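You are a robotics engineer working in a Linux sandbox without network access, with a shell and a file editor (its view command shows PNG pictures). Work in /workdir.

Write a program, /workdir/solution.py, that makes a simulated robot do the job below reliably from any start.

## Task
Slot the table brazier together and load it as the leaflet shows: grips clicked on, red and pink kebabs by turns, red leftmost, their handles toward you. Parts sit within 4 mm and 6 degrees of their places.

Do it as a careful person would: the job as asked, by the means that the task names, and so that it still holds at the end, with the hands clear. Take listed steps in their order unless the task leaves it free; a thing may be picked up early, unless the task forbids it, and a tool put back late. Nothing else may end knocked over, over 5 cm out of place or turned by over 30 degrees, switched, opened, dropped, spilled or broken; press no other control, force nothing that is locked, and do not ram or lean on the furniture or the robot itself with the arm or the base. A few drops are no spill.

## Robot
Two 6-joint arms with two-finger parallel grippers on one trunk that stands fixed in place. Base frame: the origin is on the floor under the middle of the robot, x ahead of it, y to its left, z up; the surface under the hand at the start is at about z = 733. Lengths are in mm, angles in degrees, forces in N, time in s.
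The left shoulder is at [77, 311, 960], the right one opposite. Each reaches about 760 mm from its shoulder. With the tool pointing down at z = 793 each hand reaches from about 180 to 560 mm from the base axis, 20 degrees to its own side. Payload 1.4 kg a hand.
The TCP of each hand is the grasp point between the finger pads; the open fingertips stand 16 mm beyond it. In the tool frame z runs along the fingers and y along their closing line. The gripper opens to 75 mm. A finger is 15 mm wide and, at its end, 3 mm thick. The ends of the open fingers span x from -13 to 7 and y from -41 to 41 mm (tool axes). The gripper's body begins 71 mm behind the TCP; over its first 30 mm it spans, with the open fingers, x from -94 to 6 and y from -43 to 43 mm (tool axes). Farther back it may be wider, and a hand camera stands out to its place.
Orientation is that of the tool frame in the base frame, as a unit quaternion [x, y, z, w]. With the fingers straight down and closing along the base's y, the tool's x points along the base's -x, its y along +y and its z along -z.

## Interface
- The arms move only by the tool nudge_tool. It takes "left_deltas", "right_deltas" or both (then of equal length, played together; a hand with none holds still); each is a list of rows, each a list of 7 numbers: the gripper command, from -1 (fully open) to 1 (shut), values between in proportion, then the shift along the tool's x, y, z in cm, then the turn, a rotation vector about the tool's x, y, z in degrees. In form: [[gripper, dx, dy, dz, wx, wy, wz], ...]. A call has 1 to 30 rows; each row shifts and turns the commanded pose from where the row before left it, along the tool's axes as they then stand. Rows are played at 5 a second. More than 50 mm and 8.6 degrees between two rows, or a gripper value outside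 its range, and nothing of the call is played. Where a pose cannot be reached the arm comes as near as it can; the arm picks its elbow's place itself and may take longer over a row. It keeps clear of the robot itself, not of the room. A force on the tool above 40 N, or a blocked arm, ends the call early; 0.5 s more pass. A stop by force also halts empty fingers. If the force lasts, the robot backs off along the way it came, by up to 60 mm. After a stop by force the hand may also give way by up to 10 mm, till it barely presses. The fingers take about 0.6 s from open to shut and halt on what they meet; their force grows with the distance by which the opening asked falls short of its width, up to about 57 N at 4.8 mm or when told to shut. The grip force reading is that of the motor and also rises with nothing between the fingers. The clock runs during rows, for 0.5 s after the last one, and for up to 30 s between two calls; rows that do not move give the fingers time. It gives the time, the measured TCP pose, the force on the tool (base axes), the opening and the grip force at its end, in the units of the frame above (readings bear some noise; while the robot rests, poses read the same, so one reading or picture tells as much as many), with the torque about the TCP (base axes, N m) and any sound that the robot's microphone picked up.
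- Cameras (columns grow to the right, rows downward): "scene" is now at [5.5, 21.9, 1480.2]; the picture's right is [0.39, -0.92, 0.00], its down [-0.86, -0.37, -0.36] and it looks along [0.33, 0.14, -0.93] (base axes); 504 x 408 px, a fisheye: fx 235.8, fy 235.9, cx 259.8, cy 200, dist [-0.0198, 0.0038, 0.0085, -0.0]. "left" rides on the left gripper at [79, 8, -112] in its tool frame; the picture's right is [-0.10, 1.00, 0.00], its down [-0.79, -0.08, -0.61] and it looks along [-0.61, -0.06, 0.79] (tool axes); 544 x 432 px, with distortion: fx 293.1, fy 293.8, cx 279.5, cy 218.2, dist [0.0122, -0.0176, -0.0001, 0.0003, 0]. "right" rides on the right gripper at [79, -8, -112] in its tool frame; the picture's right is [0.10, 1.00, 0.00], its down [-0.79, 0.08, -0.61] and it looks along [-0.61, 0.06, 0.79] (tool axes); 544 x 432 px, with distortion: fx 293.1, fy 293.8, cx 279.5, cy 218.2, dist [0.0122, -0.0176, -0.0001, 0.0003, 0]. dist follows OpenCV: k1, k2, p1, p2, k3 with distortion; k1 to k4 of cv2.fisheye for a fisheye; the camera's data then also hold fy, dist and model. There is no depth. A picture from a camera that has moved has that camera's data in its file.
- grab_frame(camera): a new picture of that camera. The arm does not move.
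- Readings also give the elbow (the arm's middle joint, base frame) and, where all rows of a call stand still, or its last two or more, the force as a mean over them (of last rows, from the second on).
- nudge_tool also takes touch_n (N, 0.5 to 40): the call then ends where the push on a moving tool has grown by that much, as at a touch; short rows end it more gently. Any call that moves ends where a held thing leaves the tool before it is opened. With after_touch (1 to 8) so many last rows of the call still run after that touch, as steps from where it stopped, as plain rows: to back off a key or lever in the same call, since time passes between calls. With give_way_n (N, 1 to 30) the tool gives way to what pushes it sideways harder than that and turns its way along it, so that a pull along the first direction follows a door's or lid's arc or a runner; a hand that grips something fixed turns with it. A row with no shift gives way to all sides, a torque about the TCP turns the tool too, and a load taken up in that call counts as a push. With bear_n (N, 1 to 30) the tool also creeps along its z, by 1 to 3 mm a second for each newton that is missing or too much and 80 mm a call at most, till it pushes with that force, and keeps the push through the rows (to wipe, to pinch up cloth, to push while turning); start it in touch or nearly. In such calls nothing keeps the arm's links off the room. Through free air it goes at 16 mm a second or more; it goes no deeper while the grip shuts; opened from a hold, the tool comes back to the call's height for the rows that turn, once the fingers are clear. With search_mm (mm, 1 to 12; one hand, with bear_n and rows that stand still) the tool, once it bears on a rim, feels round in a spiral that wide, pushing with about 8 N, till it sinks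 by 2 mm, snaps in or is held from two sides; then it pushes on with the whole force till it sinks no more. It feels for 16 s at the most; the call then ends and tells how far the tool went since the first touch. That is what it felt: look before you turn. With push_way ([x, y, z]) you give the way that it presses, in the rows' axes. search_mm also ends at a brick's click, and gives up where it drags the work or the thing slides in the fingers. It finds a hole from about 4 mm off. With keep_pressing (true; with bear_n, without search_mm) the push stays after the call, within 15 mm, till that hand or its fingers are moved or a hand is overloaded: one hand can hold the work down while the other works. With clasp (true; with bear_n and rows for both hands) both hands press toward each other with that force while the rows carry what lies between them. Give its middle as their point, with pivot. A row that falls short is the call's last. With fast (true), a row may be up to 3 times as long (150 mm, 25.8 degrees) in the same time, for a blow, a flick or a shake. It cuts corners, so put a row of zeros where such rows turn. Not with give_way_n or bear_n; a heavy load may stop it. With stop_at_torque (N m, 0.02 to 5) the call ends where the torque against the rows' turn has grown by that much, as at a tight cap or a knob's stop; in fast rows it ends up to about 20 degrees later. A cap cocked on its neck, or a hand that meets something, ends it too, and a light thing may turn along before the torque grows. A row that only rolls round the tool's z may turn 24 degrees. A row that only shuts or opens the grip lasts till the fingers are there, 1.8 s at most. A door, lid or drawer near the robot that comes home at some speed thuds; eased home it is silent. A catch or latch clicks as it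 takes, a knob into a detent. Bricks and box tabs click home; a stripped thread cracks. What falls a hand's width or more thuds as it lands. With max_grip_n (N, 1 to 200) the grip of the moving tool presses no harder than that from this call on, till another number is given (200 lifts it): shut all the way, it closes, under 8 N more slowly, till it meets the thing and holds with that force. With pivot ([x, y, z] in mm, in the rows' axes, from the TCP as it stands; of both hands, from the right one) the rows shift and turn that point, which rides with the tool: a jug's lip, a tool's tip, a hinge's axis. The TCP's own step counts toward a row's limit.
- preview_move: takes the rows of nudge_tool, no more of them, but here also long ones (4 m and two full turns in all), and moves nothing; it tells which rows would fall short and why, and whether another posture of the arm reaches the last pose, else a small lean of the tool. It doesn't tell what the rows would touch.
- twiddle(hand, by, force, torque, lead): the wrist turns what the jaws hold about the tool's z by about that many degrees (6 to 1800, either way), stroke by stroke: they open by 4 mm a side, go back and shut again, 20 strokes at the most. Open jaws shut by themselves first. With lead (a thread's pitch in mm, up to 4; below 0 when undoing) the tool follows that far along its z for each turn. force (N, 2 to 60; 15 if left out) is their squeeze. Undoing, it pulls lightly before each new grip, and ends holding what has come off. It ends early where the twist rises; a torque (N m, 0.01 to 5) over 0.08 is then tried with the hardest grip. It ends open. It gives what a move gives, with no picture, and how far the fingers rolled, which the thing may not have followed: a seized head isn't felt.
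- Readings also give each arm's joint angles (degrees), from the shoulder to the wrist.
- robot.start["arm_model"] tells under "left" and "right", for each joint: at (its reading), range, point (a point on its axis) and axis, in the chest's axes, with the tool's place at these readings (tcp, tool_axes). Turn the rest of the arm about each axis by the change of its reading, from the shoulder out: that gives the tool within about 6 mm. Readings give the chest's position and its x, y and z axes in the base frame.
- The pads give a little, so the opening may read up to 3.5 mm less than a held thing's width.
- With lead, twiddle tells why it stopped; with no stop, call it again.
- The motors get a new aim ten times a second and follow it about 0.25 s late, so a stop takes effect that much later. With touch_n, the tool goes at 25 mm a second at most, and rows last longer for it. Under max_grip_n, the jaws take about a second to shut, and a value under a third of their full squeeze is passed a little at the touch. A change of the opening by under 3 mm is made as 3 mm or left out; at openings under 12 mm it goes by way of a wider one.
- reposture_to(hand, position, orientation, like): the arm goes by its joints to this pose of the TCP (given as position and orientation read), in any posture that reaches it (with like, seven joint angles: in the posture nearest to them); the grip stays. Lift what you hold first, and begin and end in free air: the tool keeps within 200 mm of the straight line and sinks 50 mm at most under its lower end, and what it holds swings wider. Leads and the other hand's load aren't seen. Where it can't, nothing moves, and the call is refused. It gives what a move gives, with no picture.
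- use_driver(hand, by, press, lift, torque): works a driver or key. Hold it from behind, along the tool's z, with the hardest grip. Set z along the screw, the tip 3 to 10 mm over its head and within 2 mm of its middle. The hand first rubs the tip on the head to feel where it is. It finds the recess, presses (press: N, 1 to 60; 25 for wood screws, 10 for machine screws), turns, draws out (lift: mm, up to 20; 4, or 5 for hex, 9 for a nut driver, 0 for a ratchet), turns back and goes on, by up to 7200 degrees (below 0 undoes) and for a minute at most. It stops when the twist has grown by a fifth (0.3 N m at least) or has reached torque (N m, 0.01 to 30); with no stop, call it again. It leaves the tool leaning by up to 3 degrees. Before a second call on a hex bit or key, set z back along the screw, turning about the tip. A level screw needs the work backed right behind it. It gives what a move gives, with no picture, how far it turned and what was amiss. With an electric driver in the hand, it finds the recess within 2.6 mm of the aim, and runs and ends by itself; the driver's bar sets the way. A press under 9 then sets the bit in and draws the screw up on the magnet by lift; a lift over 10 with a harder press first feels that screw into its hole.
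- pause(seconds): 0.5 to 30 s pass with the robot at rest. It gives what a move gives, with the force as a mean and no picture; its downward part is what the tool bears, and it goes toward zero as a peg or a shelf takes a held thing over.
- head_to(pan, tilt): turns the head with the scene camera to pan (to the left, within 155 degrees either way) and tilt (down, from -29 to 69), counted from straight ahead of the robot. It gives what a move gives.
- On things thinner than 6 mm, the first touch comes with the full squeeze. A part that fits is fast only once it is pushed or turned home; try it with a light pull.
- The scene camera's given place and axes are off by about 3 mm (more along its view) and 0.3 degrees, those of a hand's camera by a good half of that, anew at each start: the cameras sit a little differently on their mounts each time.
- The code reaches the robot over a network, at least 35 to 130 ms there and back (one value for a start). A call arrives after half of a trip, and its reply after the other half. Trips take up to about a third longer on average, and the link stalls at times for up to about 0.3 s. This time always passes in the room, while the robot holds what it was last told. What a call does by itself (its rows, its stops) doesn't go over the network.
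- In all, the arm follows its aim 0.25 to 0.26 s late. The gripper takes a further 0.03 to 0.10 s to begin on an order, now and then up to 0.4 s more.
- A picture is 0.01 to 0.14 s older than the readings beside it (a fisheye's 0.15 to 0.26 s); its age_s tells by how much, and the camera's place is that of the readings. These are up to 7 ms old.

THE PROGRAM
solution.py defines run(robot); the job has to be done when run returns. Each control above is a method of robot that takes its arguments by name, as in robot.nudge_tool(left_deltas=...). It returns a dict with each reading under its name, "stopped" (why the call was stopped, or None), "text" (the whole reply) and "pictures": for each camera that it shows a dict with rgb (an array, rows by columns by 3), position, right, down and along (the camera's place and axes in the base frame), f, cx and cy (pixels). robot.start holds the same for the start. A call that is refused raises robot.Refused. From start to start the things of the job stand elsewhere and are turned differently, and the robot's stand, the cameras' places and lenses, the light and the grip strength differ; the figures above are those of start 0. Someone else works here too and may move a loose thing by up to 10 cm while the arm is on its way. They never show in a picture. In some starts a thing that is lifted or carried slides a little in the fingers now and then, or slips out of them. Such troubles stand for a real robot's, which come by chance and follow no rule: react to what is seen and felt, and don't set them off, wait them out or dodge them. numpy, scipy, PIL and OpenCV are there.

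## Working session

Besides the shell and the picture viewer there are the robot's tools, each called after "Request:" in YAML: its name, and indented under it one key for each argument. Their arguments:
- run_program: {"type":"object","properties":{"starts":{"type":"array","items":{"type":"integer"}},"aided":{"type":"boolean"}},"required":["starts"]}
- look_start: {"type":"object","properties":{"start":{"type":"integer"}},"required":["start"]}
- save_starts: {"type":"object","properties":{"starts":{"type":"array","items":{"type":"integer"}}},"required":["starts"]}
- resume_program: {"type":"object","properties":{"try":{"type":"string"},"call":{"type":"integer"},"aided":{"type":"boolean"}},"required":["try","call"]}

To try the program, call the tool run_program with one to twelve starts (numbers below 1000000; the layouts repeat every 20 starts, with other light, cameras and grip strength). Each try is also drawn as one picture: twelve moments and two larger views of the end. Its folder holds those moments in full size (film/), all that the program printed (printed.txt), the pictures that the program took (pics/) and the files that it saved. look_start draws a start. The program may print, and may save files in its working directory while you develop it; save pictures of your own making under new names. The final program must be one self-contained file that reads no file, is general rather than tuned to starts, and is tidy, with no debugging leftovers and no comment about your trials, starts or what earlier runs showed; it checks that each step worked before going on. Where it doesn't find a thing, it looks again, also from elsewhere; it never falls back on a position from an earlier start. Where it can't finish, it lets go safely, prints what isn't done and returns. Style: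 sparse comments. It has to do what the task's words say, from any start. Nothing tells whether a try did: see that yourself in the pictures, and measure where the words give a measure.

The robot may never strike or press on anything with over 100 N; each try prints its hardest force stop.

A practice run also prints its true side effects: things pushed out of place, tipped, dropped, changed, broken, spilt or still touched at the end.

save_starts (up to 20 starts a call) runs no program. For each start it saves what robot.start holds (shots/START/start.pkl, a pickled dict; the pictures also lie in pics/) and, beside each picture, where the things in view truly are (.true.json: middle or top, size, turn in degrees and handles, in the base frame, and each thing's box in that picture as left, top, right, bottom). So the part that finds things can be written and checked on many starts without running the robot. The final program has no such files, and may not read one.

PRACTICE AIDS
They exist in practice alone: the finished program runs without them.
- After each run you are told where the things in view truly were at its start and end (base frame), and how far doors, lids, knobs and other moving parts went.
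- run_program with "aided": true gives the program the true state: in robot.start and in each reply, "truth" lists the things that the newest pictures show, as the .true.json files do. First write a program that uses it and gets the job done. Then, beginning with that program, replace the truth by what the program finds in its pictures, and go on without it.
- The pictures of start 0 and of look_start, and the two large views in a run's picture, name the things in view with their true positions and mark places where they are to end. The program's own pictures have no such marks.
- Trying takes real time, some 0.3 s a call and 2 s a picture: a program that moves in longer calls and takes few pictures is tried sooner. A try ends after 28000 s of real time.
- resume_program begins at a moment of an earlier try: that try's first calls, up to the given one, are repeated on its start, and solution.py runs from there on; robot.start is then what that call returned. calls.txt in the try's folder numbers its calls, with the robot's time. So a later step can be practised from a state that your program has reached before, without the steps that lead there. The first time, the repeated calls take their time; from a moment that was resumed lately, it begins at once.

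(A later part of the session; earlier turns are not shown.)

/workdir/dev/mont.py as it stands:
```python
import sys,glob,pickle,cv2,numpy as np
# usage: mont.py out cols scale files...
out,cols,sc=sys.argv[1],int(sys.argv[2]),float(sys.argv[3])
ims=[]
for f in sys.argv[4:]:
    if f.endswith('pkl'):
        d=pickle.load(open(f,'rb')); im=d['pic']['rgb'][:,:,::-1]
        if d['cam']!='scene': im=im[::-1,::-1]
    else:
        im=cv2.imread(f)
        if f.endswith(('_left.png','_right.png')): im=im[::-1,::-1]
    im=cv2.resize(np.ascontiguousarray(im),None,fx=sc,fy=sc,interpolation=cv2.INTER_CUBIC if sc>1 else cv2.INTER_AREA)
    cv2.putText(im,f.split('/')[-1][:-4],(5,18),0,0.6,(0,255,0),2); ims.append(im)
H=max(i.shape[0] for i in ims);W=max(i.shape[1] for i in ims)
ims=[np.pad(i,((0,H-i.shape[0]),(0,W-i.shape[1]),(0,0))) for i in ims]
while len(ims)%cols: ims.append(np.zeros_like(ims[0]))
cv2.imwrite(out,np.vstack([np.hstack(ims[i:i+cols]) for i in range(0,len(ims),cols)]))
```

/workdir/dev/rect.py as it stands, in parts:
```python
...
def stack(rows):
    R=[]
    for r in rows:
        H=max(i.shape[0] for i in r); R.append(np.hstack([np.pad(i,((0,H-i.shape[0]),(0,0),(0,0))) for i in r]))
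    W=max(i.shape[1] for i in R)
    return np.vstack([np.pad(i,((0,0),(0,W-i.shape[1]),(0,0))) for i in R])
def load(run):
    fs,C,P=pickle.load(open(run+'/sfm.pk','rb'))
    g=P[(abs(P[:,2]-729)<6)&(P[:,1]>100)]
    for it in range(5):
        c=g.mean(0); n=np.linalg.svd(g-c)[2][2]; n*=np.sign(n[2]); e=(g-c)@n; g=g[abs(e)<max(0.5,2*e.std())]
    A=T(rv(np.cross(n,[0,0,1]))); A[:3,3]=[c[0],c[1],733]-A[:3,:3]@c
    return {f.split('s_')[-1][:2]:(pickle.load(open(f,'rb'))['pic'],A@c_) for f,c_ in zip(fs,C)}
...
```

View /workdir/v/a.png

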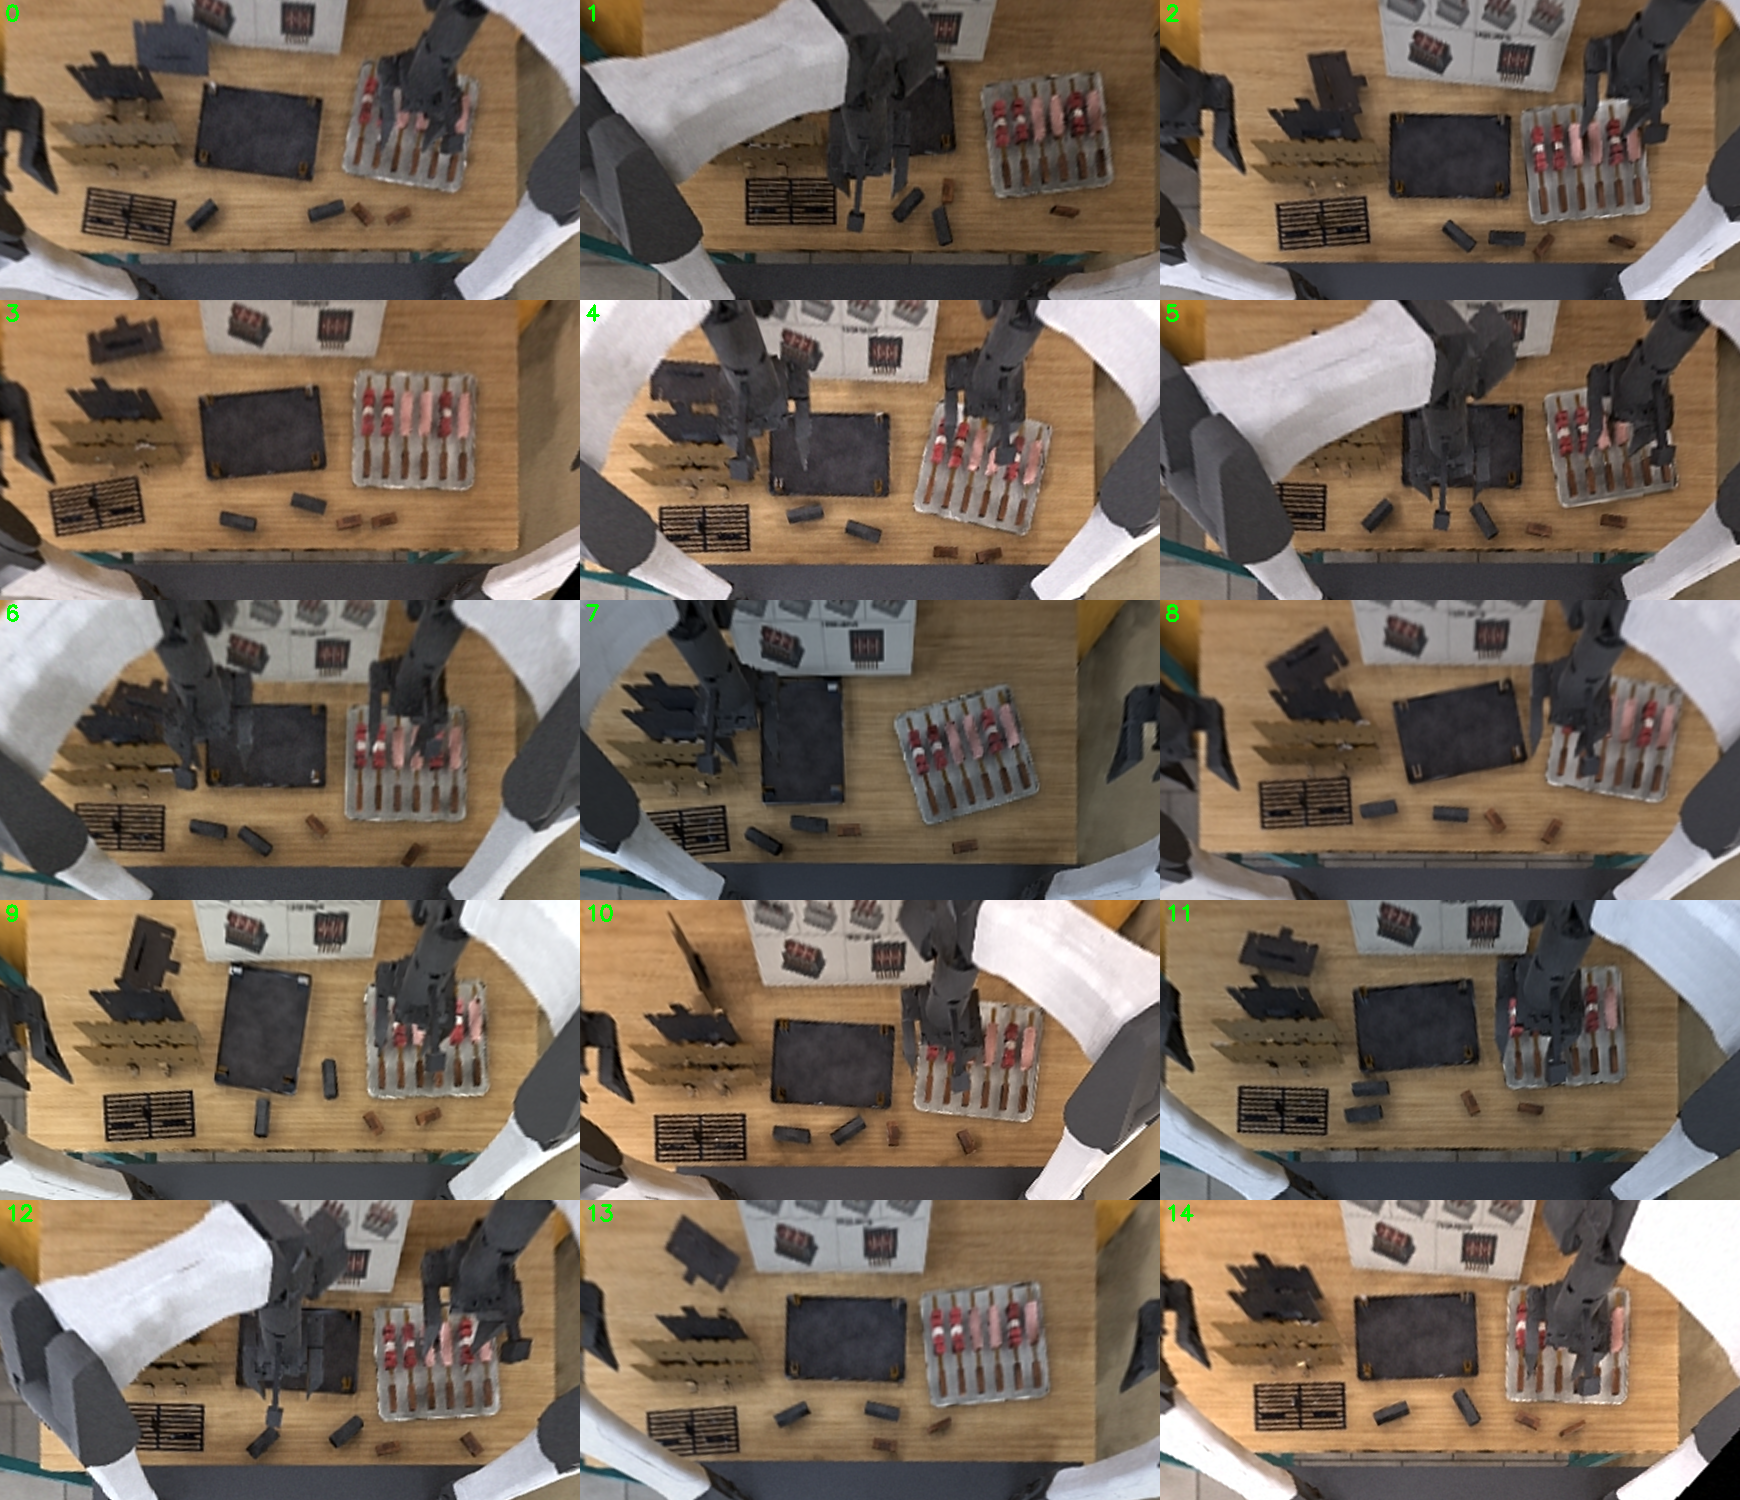

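View /workdir/v/b.png

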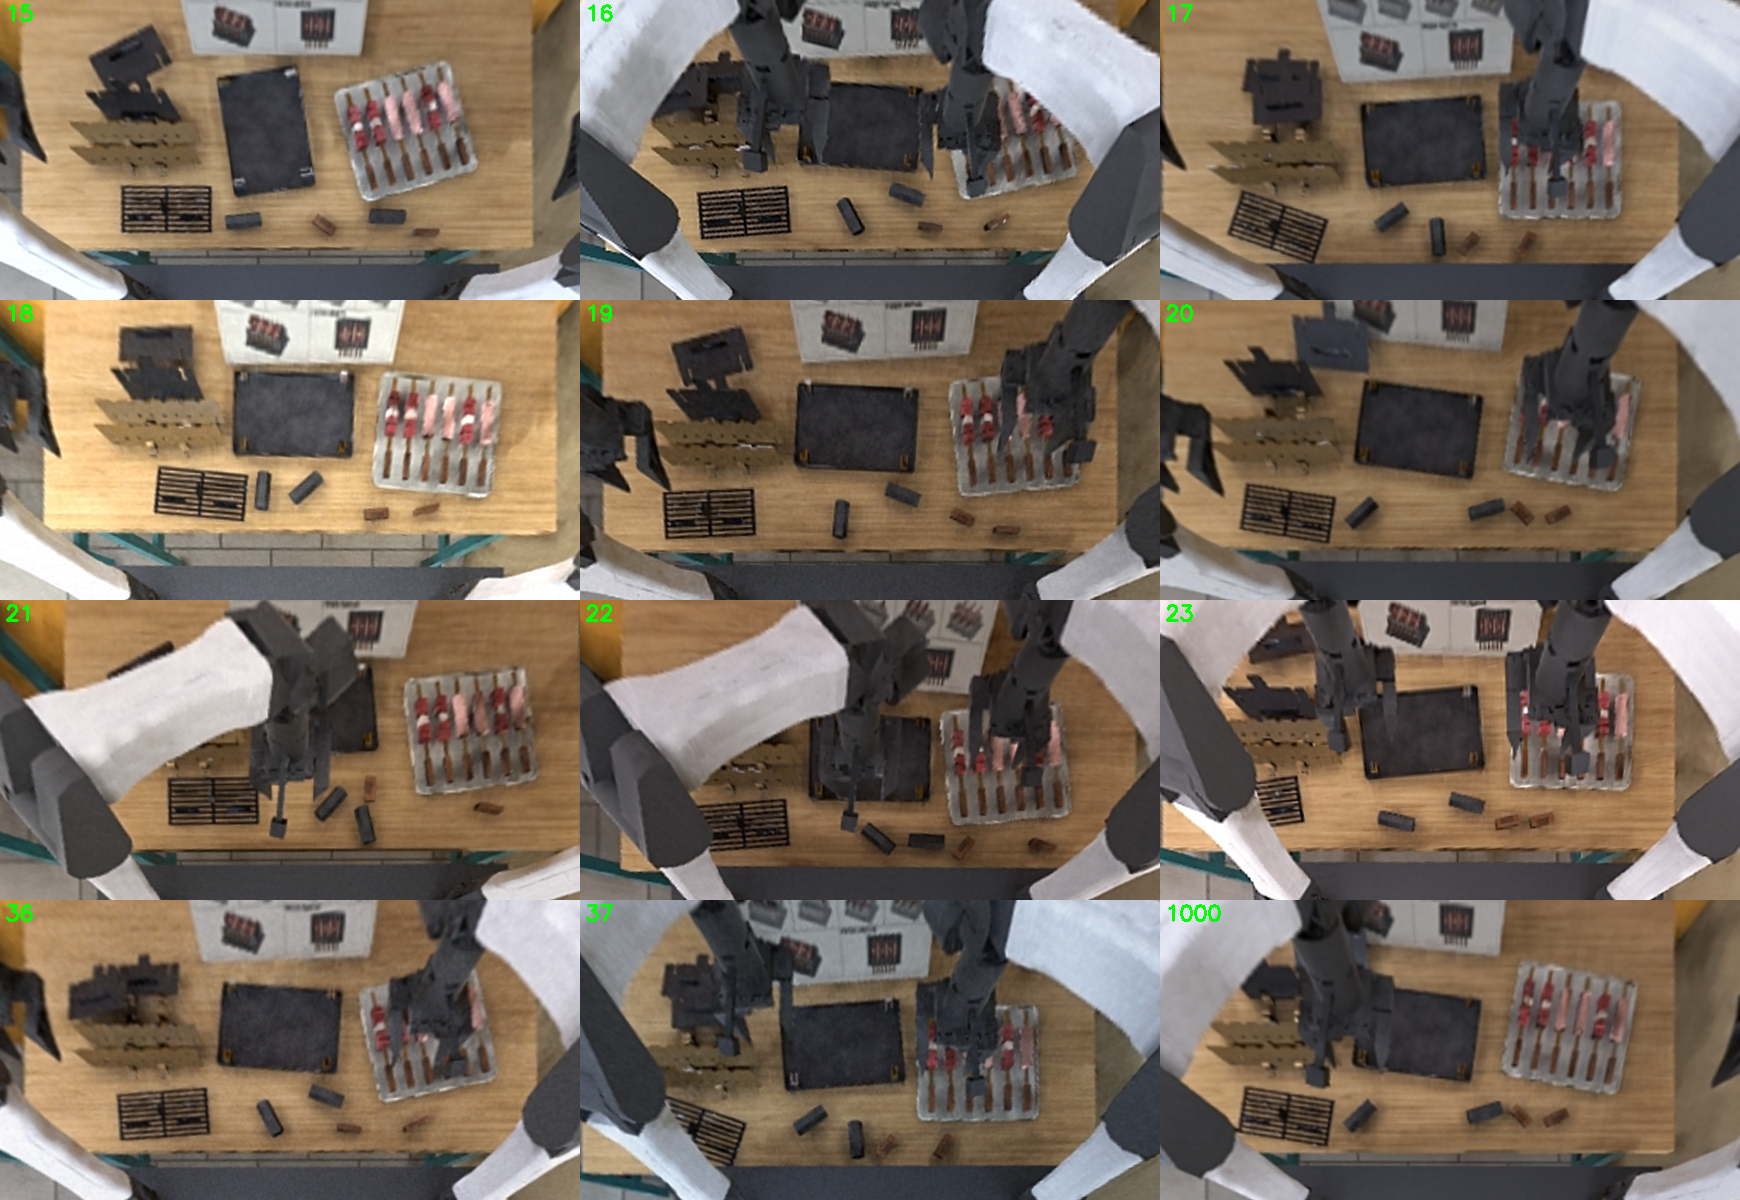

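```bash
mkdir -p /workdir/src; cd /workdir; cat > src/a_geometry.py <<'E'
"""Assembles the table brazier and loads it. Lengths are in mm; poses are 4x4 matrices in the base frame."""
import itertools

import cv2
import numpy as np
from scipy.spatial.transform import Rotation

TABLE = 733.0
HANDS = ("left", "right")
SIDE = {"left": 1, "right": -1}
OTHER = {"left": "right", "right": "left"}
DEG = np.pi / 180
UP = np.array([0.0, 0.0, 1.0])


# ---------------------------------------------------------------- geometry

def norm(v):
    return np.linalg.norm(v, axis=-1)


def unit(v):
    v = np.asarray(v, float)
    return v / np.maximum(norm(v), 1e-9)[..., None]


def shift(x=0.0, y=0.0, z=0.0):
    p = np.stack(np.broadcast_arrays(x, y, z), -1)
    T = np.tile(np.eye(4), p.shape[:-1] + (1, 1))
    T[..., :3, 3] = p
    return T


def turn(axis, degrees):
    angle = np.asarray(degrees, float) * DEG
    i, j = {"x": (1, 2), "y": (2, 0), "z": (0, 1)}[axis]
    T = np.tile(np.eye(4), angle.shape + (1, 1))
    T[..., i, i] = T[..., j, j] = np.cos(angle)
    T[..., j, i] = np.sin(angle)
    T[..., i, j] = -np.sin(angle)
    return T


def frame(x, y, z, origin=(0, 0, 0)):
    T = np.eye(4)
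    T[:3] = np.column_stack([x, y, z, origin])
    return T


def inv(T):
    out = np.array(T)
    out[..., :3, :3] = np.swapaxes(T[..., :3, :3], -1, -2)
    out[..., :3, 3] = -np.einsum("...ji,...j->...i", T[..., :3, :3], T[..., :3, 3])
    return out


def carry(T, points):
    """Points (n, 3) moved by one pose or by a stack of poses."""
    return np.asarray(points, float) @ np.swapaxes(T[..., :3, :3], -1, -2) + T[..., None, :3, 3]


def from_vector(v):
    """Pose from a shift and a rotation vector in degrees."""
    v = np.asarray(v, float)
    T = shift(v[..., 0], v[..., 1], v[..., 2])
    T[..., :3, :3] = Rotation.from_rotvec(v[..., 3:] * DEG).as_matrix()
    return T


def to_vector(T):
    return np.concatenate([T[..., :3, 3], Rotation.from_matrix(T[..., :3, :3]).as_rotvec() / DEG], -1)


def gap(A, B):
    """Distance and angle between two poses."""
    v = to_vector(inv(A) @ B)
    return norm(v[..., :3]), norm(v[..., 3:])


def adjoint(T):
    """Takes a small motion given in frame T to the frame that T is given in."""
    R, p = T[:3, :3], T[:3, 3]
    return np.block([[R, DEG * np.cross(p, R.T).T], [np.zeros((3, 3)), R]])


def heading(T):
    return np.arctan2(T[..., 1, 0], T[..., 0, 0]) / DEG


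def wrap(degrees, period=360):
    return (degrees + period / 2) % period - period / 2


def grid(*values):
    return [g.ravel() for g in np.meshgrid(*values, indexing="ij")]


# ---------------------------------------------------------------- arm

LIMITS = np.array([[-148, -88, -80, -88, -88, -118], [148, 118, 85, 88, 88, 118]], float)
UPPER_ARM, FOREARM, WRIST, HAND = 264.0, (245.0, 60.0), 74.0, (44.0, 166.3)
LINKS = [("z", None), ("y", shift(20)), ("y", shift(z=UPPER_ARM)), ("y", shift(FOREARM[0], 0, FOREARM[1])),
         ("z", shift(WRIST)), ("x", shift())]
FLANGE = turn("y", 90) @ shift(HAND[0], 0, HAND[1])
DOWN = turn("y", 180)


def shoulder(hand):
    return np.array([60.0, 300.0 * SIDE[hand], 960.0])


def chain(hand, joints):
    """Frames of the six joints, then of the tool."""
    T, frames = shift(*shoulder(hand)), []
    for k, (axis, link) in enumerate(LINKS):
        T = (T if link is None else T @ link) @ turn(axis, joints[..., k])
        frames.append(T)
    return frames + [T @ FLANGE]


def forward(hand, joints):
    return chain(hand, joints)[-1]


def backward(hand, T):
    """Joint angles for tool poses, and the degrees left to the nearest limit (negative out of reach)."""
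    F = T @ inv(FLANGE)
    w = F[..., :3, 3] - shoulder(hand)
    pan = np.arctan2(w[..., 1], w[..., 0]) / DEG
    M = turn("z", -pan) @ F
    pitch = np.arctan2(-M[..., 2, 0], M[..., 0, 0])
    r = np.hypot(w[..., 0], w[..., 1]) - 20 - WRIST * np.cos(pitch)
    z = w[..., 2] + WRIST * np.sin(pitch)
    fore = np.hypot(*FOREARM)
    cosine = (r * r + z * z - UPPER_ARM ** 2 - fore ** 2) / (2 * UPPER_ARM * fore)
    bend = np.arccos(np.clip(cosine, -1, 1))
    lift = np.arctan2(r, z) - np.arctan2(fore * np.sin(bend), UPPER_ARM + fore * np.cos(bend))
    elbow = bend - np.arctan2(*FOREARM)
    joints = np.stack([pan * DEG, lift, elbow, pitch - lift - elbow, np.arcsin(np.clip(M[..., 1, 0], -1, 1)),
                       np.arctan2(-M[..., 1, 2], M[..., 1, 1])], -1) / DEG
    spare = np.minimum(joints - LIMITS[0], LIMITS[1] - joints).min(-1)
    return joints, np.minimum(spare, bend / DEG - 10 - 100 * np.maximum(cosine - 1, 0))
E
python3 - <<'E'
import sys; sys.path.insert(0,'src')
from a_geometry import *
import pickle,glob
np.set_printoptions(precision=2,suppress=True,linewidth=170)
for s in [0,1,2,3,4,5,6,7,8,9,14,20,21]:
    d=pickle.load(open(f'shots/{s}/start.pkl','rb'))
    out=[]
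    for h in HANDS:
        T=shift(*d[h+'_position']); T[:3,:3]=Rotation.from_quat(d[h+'_orientation']).as_matrix()
        a,sp=backward(h,T); q=np.array(d[h+'_joint angles']); sg=SIDE[h]
        aa=np.array([-sg*q[0],q[1],q[3]-90,q[4],sg*(q[5]-90),-sg*q[6]])
        p=d['pictures'][h]; C=frame(p['right'],p['down'],p['along'],p['position'])
        M=inv(T)@C
        print(s,h[0],np.abs(a-aa).max().round(2),round(float(sp)),gap(forward(h,a),T)[0].round(3),to_vector(M),round(p['f'],1),round(p['cx'],1),round(p['cy'],1),p['rgb'].shape)
E
```

```text
0 l 0.08 9 0.0 [  79.24    7.68 -110.58  -28.36  -31.43   91.73] 293.1 279.5 218.2 (432, 544, 3)
0 r 0.09 16 0.0 [  79.     -7.25 -112.26  -30.42  -27.71   81.14] 293.1 279.5 218.2 (432, 544, 3)
1 l 0.03 14 0.0 [  79.72    7.28 -110.12  -28.39  -31.33   91.76] 293.1 279.5 218.2 (432, 544, 3)
1 r 0.1 11 0.0 [  78.69   -7.29 -112.08  -30.57  -27.76   81.05] 293.1 279.5 218.2 (432, 544, 3)
2 l 0.11 11 0.0 [  78.52    7.53 -110.39  -28.65  -31.49   91.82] 293.1 279.5 218.2 (432, 544, 3)
2 r 0.04 16 0.0 [  79.59   -7.81 -111.87  -30.65  -27.79   81.11] 293.1 279.5 218.2 (432, 544, 3)
3 l 0.09 5 0.0 [  79.09    8.22 -110.67  -28.49  -31.36   91.77] 293.1 279.5 218.2 (432, 544, 3)
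3 r 0.08 14 0.0 [  78.63   -8.   -112.29  -30.54  -27.73   81.04] 293.1 279.5 218.2 (432, 544, 3)
4 l 0.1 6 0.0 [  79.3     7.22 -110.52  -28.47  -31.38   91.73] 293.1 279.5 218.2 (432, 544, 3)
4 r 0.06 15 0.0 [  78.87   -6.85 -112.19  -30.47  -27.77   81.08] 293.1 279.5 218.2 (432, 544, 3)
5 l 0.16 15 0.0 [  78.85    7.89 -111.05  -28.5   -31.4    91.81] 293.1 279.5 218.2 (432, 544, 3)
5 r 0.12 18 0.0 [  78.29   -7.82 -111.96  -30.52  -27.92   81.14] 293.1 279.5 218.2 (432, 544, 3)
6 l 0.04 8 0.0 [  78.7     7.55 -110.5   -28.49  -31.3    91.72] 293.1 279.5 218.2 (432, 544, 3)
6 r 0.06 15 0.0 [  79.49   -8.09 -111.99  -30.58  -27.66   81.13] 293.1 279.5 218.2 (432, 544, 3)
7 l 0.14 18 0.0 [  78.29    7.65 -110.16  -28.33  -31.26   91.68] 293.1 279.5 218.2 (432, 544, 3)
7 r 0.11 12 0.0 [  79.53   -8.3  -112.08  -30.47  -27.71   81.  ] 293.1 279.5 218.2 (432, 544, 3)
8 l 0.05 13 0.0 [  79.31    7.9  -110.33  -28.53  -31.29   91.77] 293.1 279.5 218.2 (432, 544, 3)
8 r 0.05 16 0.0 [  78.55   -7.96 -112.15  -30.61  -27.72   81.1 ] 293.1 279.5 218.2 (432, 544, 3)
9 l 0.08 12 0.0 [  78.97    7.1  -110.65  -28.39  -31.27   91.72] 293.1 279.5 218.2 (432, 544, 3)
9 r 0.03 16 0.0 [  79.62   -7.05 -112.11  -30.49  -27.68   81.1 ] 293.1 279.5 218.2 (432, 544, 3)
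14 l 0.06 14 0.0 [  78.67    7.62 -110.63  -28.46  -31.49   91.81] 293.1 279.5 218.2 (432, 544, 3)
14 r 0.11 14 0.0 [  79.43   -7.73 -112.13  -30.5   -27.92   81.15] 293.1 279.5 218.2 (432, 544, 3)
20 l 0.04 13 0.0 [  79.26    7.46 -110.54  -28.64  -31.28   91.78] 293.1 279.5 218.2 (432, 544, 3)
20 r 0.06 7 0.0 [  78.42   -7.26 -112.1   -30.64  -27.59   81.14] 293.1 279.5 218.2 (432, 544, 3)
21 l 0.1 14 0.0 [  79.02    7.19 -110.32  -28.34  -31.31   91.67] 293.1 279.5 218.2 (432, 544, 3)
21 r 0.1 15 0.0 [  79.2    -7.04 -112.08  -30.51  -27.71   81.05] 293.1 279.5 218.2 (432, 544, 3)
```

```bash
cd /workdir; python3 - <<'E'
import sys; sys.path.insert(0,'src')
from a_geometry import *
import pickle,glob
rows=[]
for h in HANDS:
  for part in (0,1):
    ims=[]
    for s in [0,1,2,3,4,5,6,7,8,9,14,20]:
        d=pickle.load(open(f'shots/{s}/start.pkl','rb'))
        T=shift(*d[h+'_position']); T[:3,:3]=Rotation.from_quat(d[h+'_orientation']).as_matrix()
        p=d['pictures'][h]; C=frame(p['right'],p['down'],p['along'],p['position'])
        M=inv(T)@C
        sg=1 if part else -1
        X=carry(inv(M),[[6.5,sg*37.5,16],[-5.5,sg*37.5,16],[6.5,sg*40.5,16]])
        uv=X[:,:2]/X[:,2:]*p['f']+[p['cx'],p['cy']]
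        c=np.round(uv[0]).astype(int)
        im=cv2.resize(p['rgb'][c[1]-16:c[1]+34,c[0]-17:c[0]+18,::-1],None,fx=4,fy=4,interpolation=cv2.INTER_CUBIC)
        im=(255*(im/255.)**.6).astype('u1')
        for q in uv: cv2.circle(im,tuple(np.round((q-c+[17.5,16.5])*4).astype(int)),2,(0,255,0),-1)
        ims.append(im)
    rows.append(np.hstack(ims))
cv2.imwrite('v/a.png',np.vstack(rows))
E
python3 dev/mont.py v/b.png 2 1.6 runs/007_start14/s_left75.pkl runs/007_start14/s_left25.pkl runs/007_start14/s_right50.pkl runs/007_start14/s_right0.pkl
```

```text
(no output)
```

View /workdir/v/a.png

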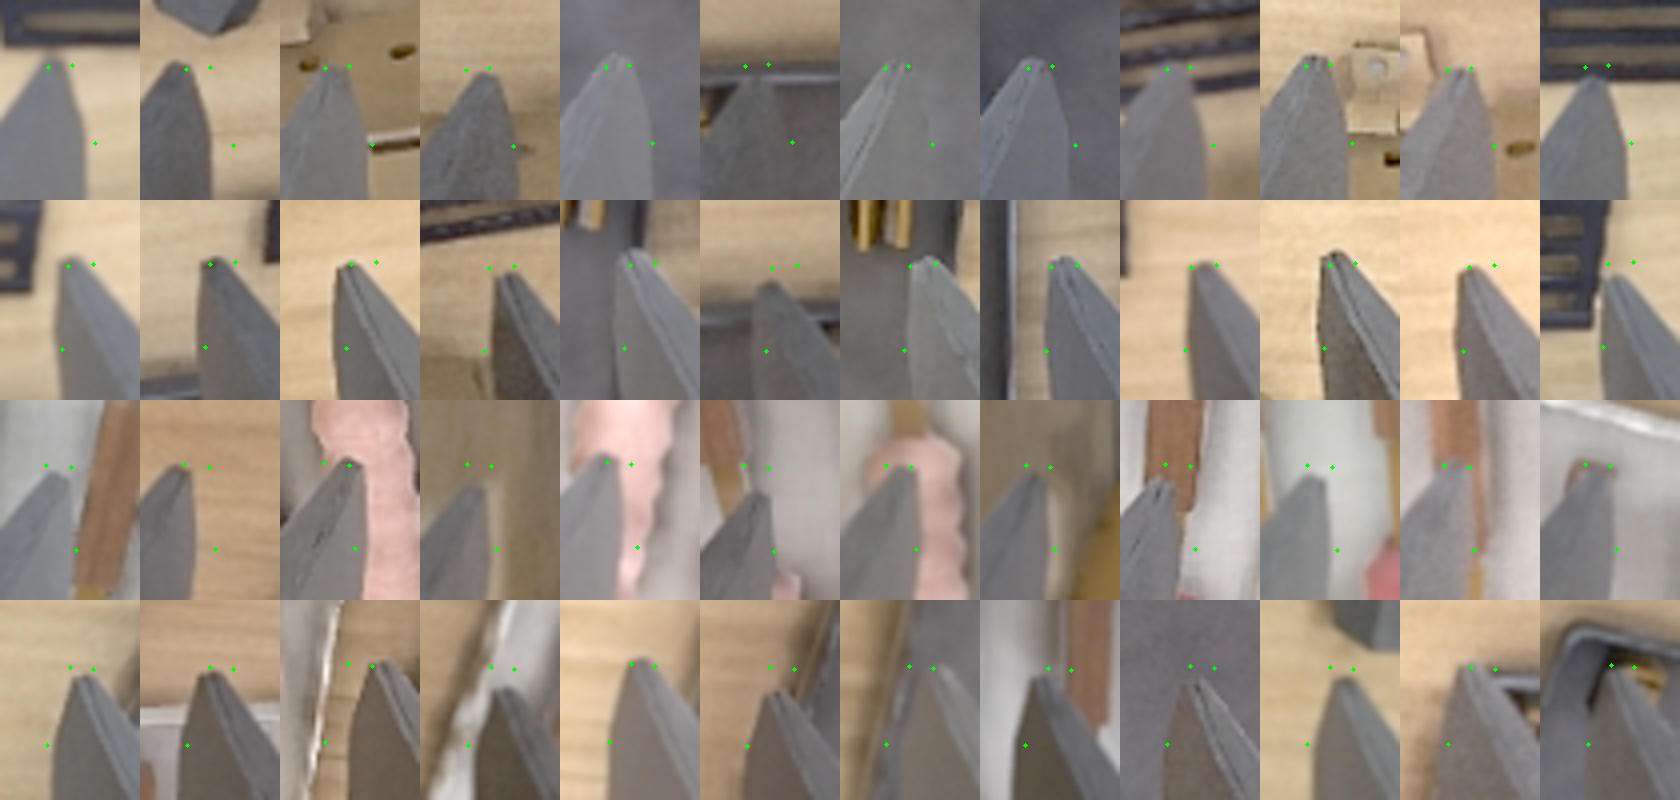

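View /workdir/v/b.png

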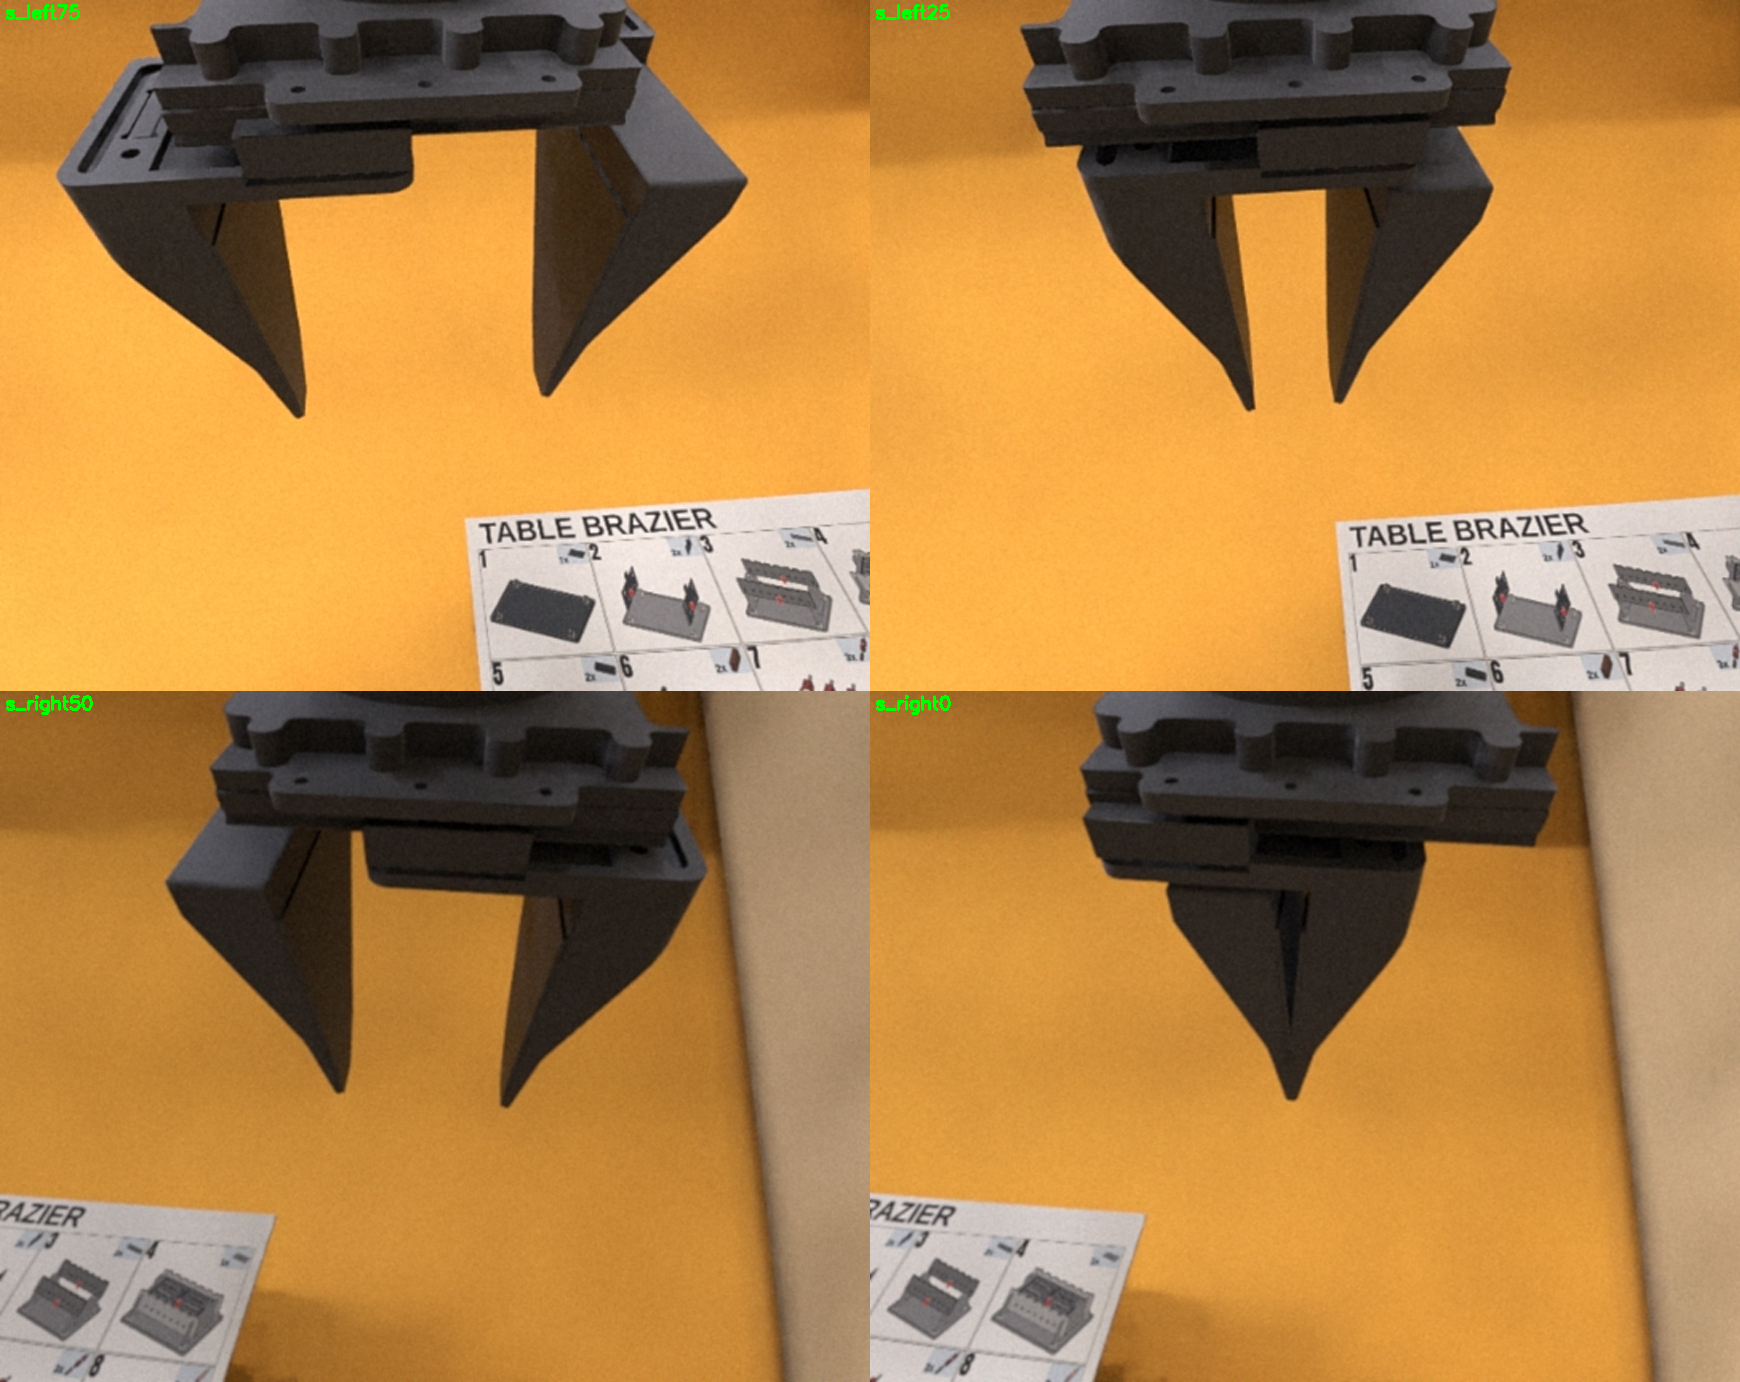

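```bash
cd /workdir; cat shots/3/pics/000_scene.true.json | head -c 900; echo; python3 - <<'E'
import sys; sys.path.insert(0,'src')
from a_geometry import *
import pickle,glob,json
np.set_printoptions(precision=2,suppress=True,linewidth=170)
def proj(p,X):
    Xc=(np.array(X,float)-p['position'])@np.array([p['right'],p['down'],p['along']]).T
    r=np.hypot(Xc[...,0],Xc[...,1]); th=np.arctan2(r,Xc[...,2]); k=p['dist']
    td=th*(1+k[0]*th**2+k[1]*th**4+k[2]*th**6+k[3]*th**8)
    return np.stack([Xc[...,0]/r*td*p['f']+p['cx'],Xc[...,1]/r*td*p['fy']+p['cy']],-1)
def col(p,X):
    uv=proj(p,X).astype('f4'); return cv2.remap(p['rgb'].astype('f4'),uv[None,:,0],uv[None,:,1],1)[0]
res={}
for s in sorted(glob.glob('shots/*')):
    d=pickle.load(open(s+'/start.pkl','rb')); p=d['pictures']['scene']
    tr=json.load(open(s+'/pics/000_scene.true.json'))
    tr=tr['things'] if isinstance(tr,dict) else tr
    x,y=grid(np.arange(260,680,10),np.arange(-500,500,10)); c=np.log(col(p,np.c_[x,y,x*0+733])+8)
    rb=c[:,0]-c[:,2]; w=c[(rb>0.3)&(c.mean(1)>np.percentile(c.mean(1),40))]; wood=np.median(w,0)
    res.setdefault('woodabs',[]).append(wood)
    for t in tr:
        c0=np.array(t.get('centre') or t.get('middle')); T=shift(*c0)@turn('z',t['yaw'] if 'yaw' in t else t['turn'])
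        n=t['name']; pts={}
        if 'base' in n: pts['base']=[[0,0,-10],[50,30,-10],[-50,-30,-10]]
        if 'briq' in n: pts['briq']=[[0,0,14],[20,0,14]]
        if 'grip' in n: pts['grip']=[[0,0,6],[20,0,6],[-20,0,6]]
        if 'lamb' in n: pts['red']=[[0,0,10],[0,70,10]]; pts['handle']=[[0,-90,5]]; pts['tray']=[[23,-60,-14]]
        if 'minced' in n: pts['pink']=[[0,20,10],[0,50,10]]
        if 'side' in n: pts['brass']=[[15,0,10],[75,0,10],[-75,0,10]]
        if 'end plate' in n: pts['end%d'%(t['tilt']>20)]=[[30,0,0],[-30,0,0]]
        for k,v in pts.items(): res.setdefault(k,[]).extend(np.log(col(p,carry(T,v))+8)-wood)
for k,v in res.items():
    v=np.array(v); f=np.c_[v.mean(1),v[:,0]-v[:,1],v[:,1]-v[:,2]]
    print(k,len(v),'med',np.median(f,0),'q20',np.percentile(f,20,0),'q80',np.percentile(f,80,0))
E
```

```text
{"time_s": 0.0, "things": [{"name": "brazier base", "centre": [513.0, 92.0, 747.0], "size": [300.0, 205.0, 29.0], "yaw": -85.0, "tilt": 0, "foot_top_z": [733.0, 762.0], "box": [267, 193, 355, 265]}, {"name": "brazier end plate", "centre": [550.0, 430.0, 801.0], "size": [180.0, 32.0, 125.0], "yaw": -90.0, "tilt": 0, "foot_top_z": [739.0, 864.0], "box": [224, 163, 262, 194]}, {"name": "notched side plate", "centre": [440.0, 430.0, 776.0], "size": [280.0, 3.0, 75.0], "yaw": -90.0, "tilt": 0, "foot_top_z": [739.0, 814.0], "box": [200, 178, 260, 218]}, {"name": "brazier end plate", "centre": [753.0, 436.0, 744.0], "size": [180.0, 32.0, 125.0], "yaw": 102.0, "tilt": 99, "foot_top_z": [719.0, 770.0], "box": [244, 150, 286, 168]}, {"name": "notched side plate", "centre": [495.0, 430.0, 776.0], "size": [280.0, 3.0, 75.0], "yaw": -90.0, "tilt": 0, "foot_top_z": [739.0, 814.0], "box": [207, 170, 26
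woodabs 29 med [4.73 0.22 0.3 ] q20 [4.63 0.19 0.28] q80 [4.84 0.26 0.33]
base 87 med [-0.73 -0.19 -0.37] q20 [-0.77 -0.21 -0.39] q80 [-0.65 -0.17 -0.36]
end1 62 med [-0.68 -0.15 -0.33] q20 [-0.81 -0.22 -0.36] q80 [ 0.5  -0.11 -0.3 ]
brass 174 med [-0.26 -0.02  0.03] q20 [-0.34 -0.06 -0.06] q80 [-0.19 -0.    0.06]
end0 54 med [-0.91 -0.21 -0.35] q20 [-1.03 -0.23 -0.39] q80 [ 0.53 -0.18 -0.32]
briq 116 med [-0.56 -0.21 -0.35] q20 [-0.7  -0.22 -0.36] q80 [-0.48 -0.2  -0.33]
red 174 med [-0.51  0.44 -0.32] q20 [-0.71 -0.18 -0.36] q80 [-0.34  0.55 -0.29]
handle 87 med [-0.55  0.11 -0.06] q20 [-0.67  0.06 -0.13] q80 [-0.43  0.14 -0.02]
tray 87 med [ 0.1  -0.18 -0.27] q20 [-0.1  -0.19 -0.29] q80 [ 0.19 -0.14 -0.25]
pink 174 med [ 0.02  0.03 -0.27] q20 [-0.67 -0.21 -0.35] q80 [ 0.25  0.07 -0.25]
grip 174 med [-0.54  0.14 -0.  ] q20 [-0.69  0.12 -0.06] q80 [-0.43  0.18  0.06]
```

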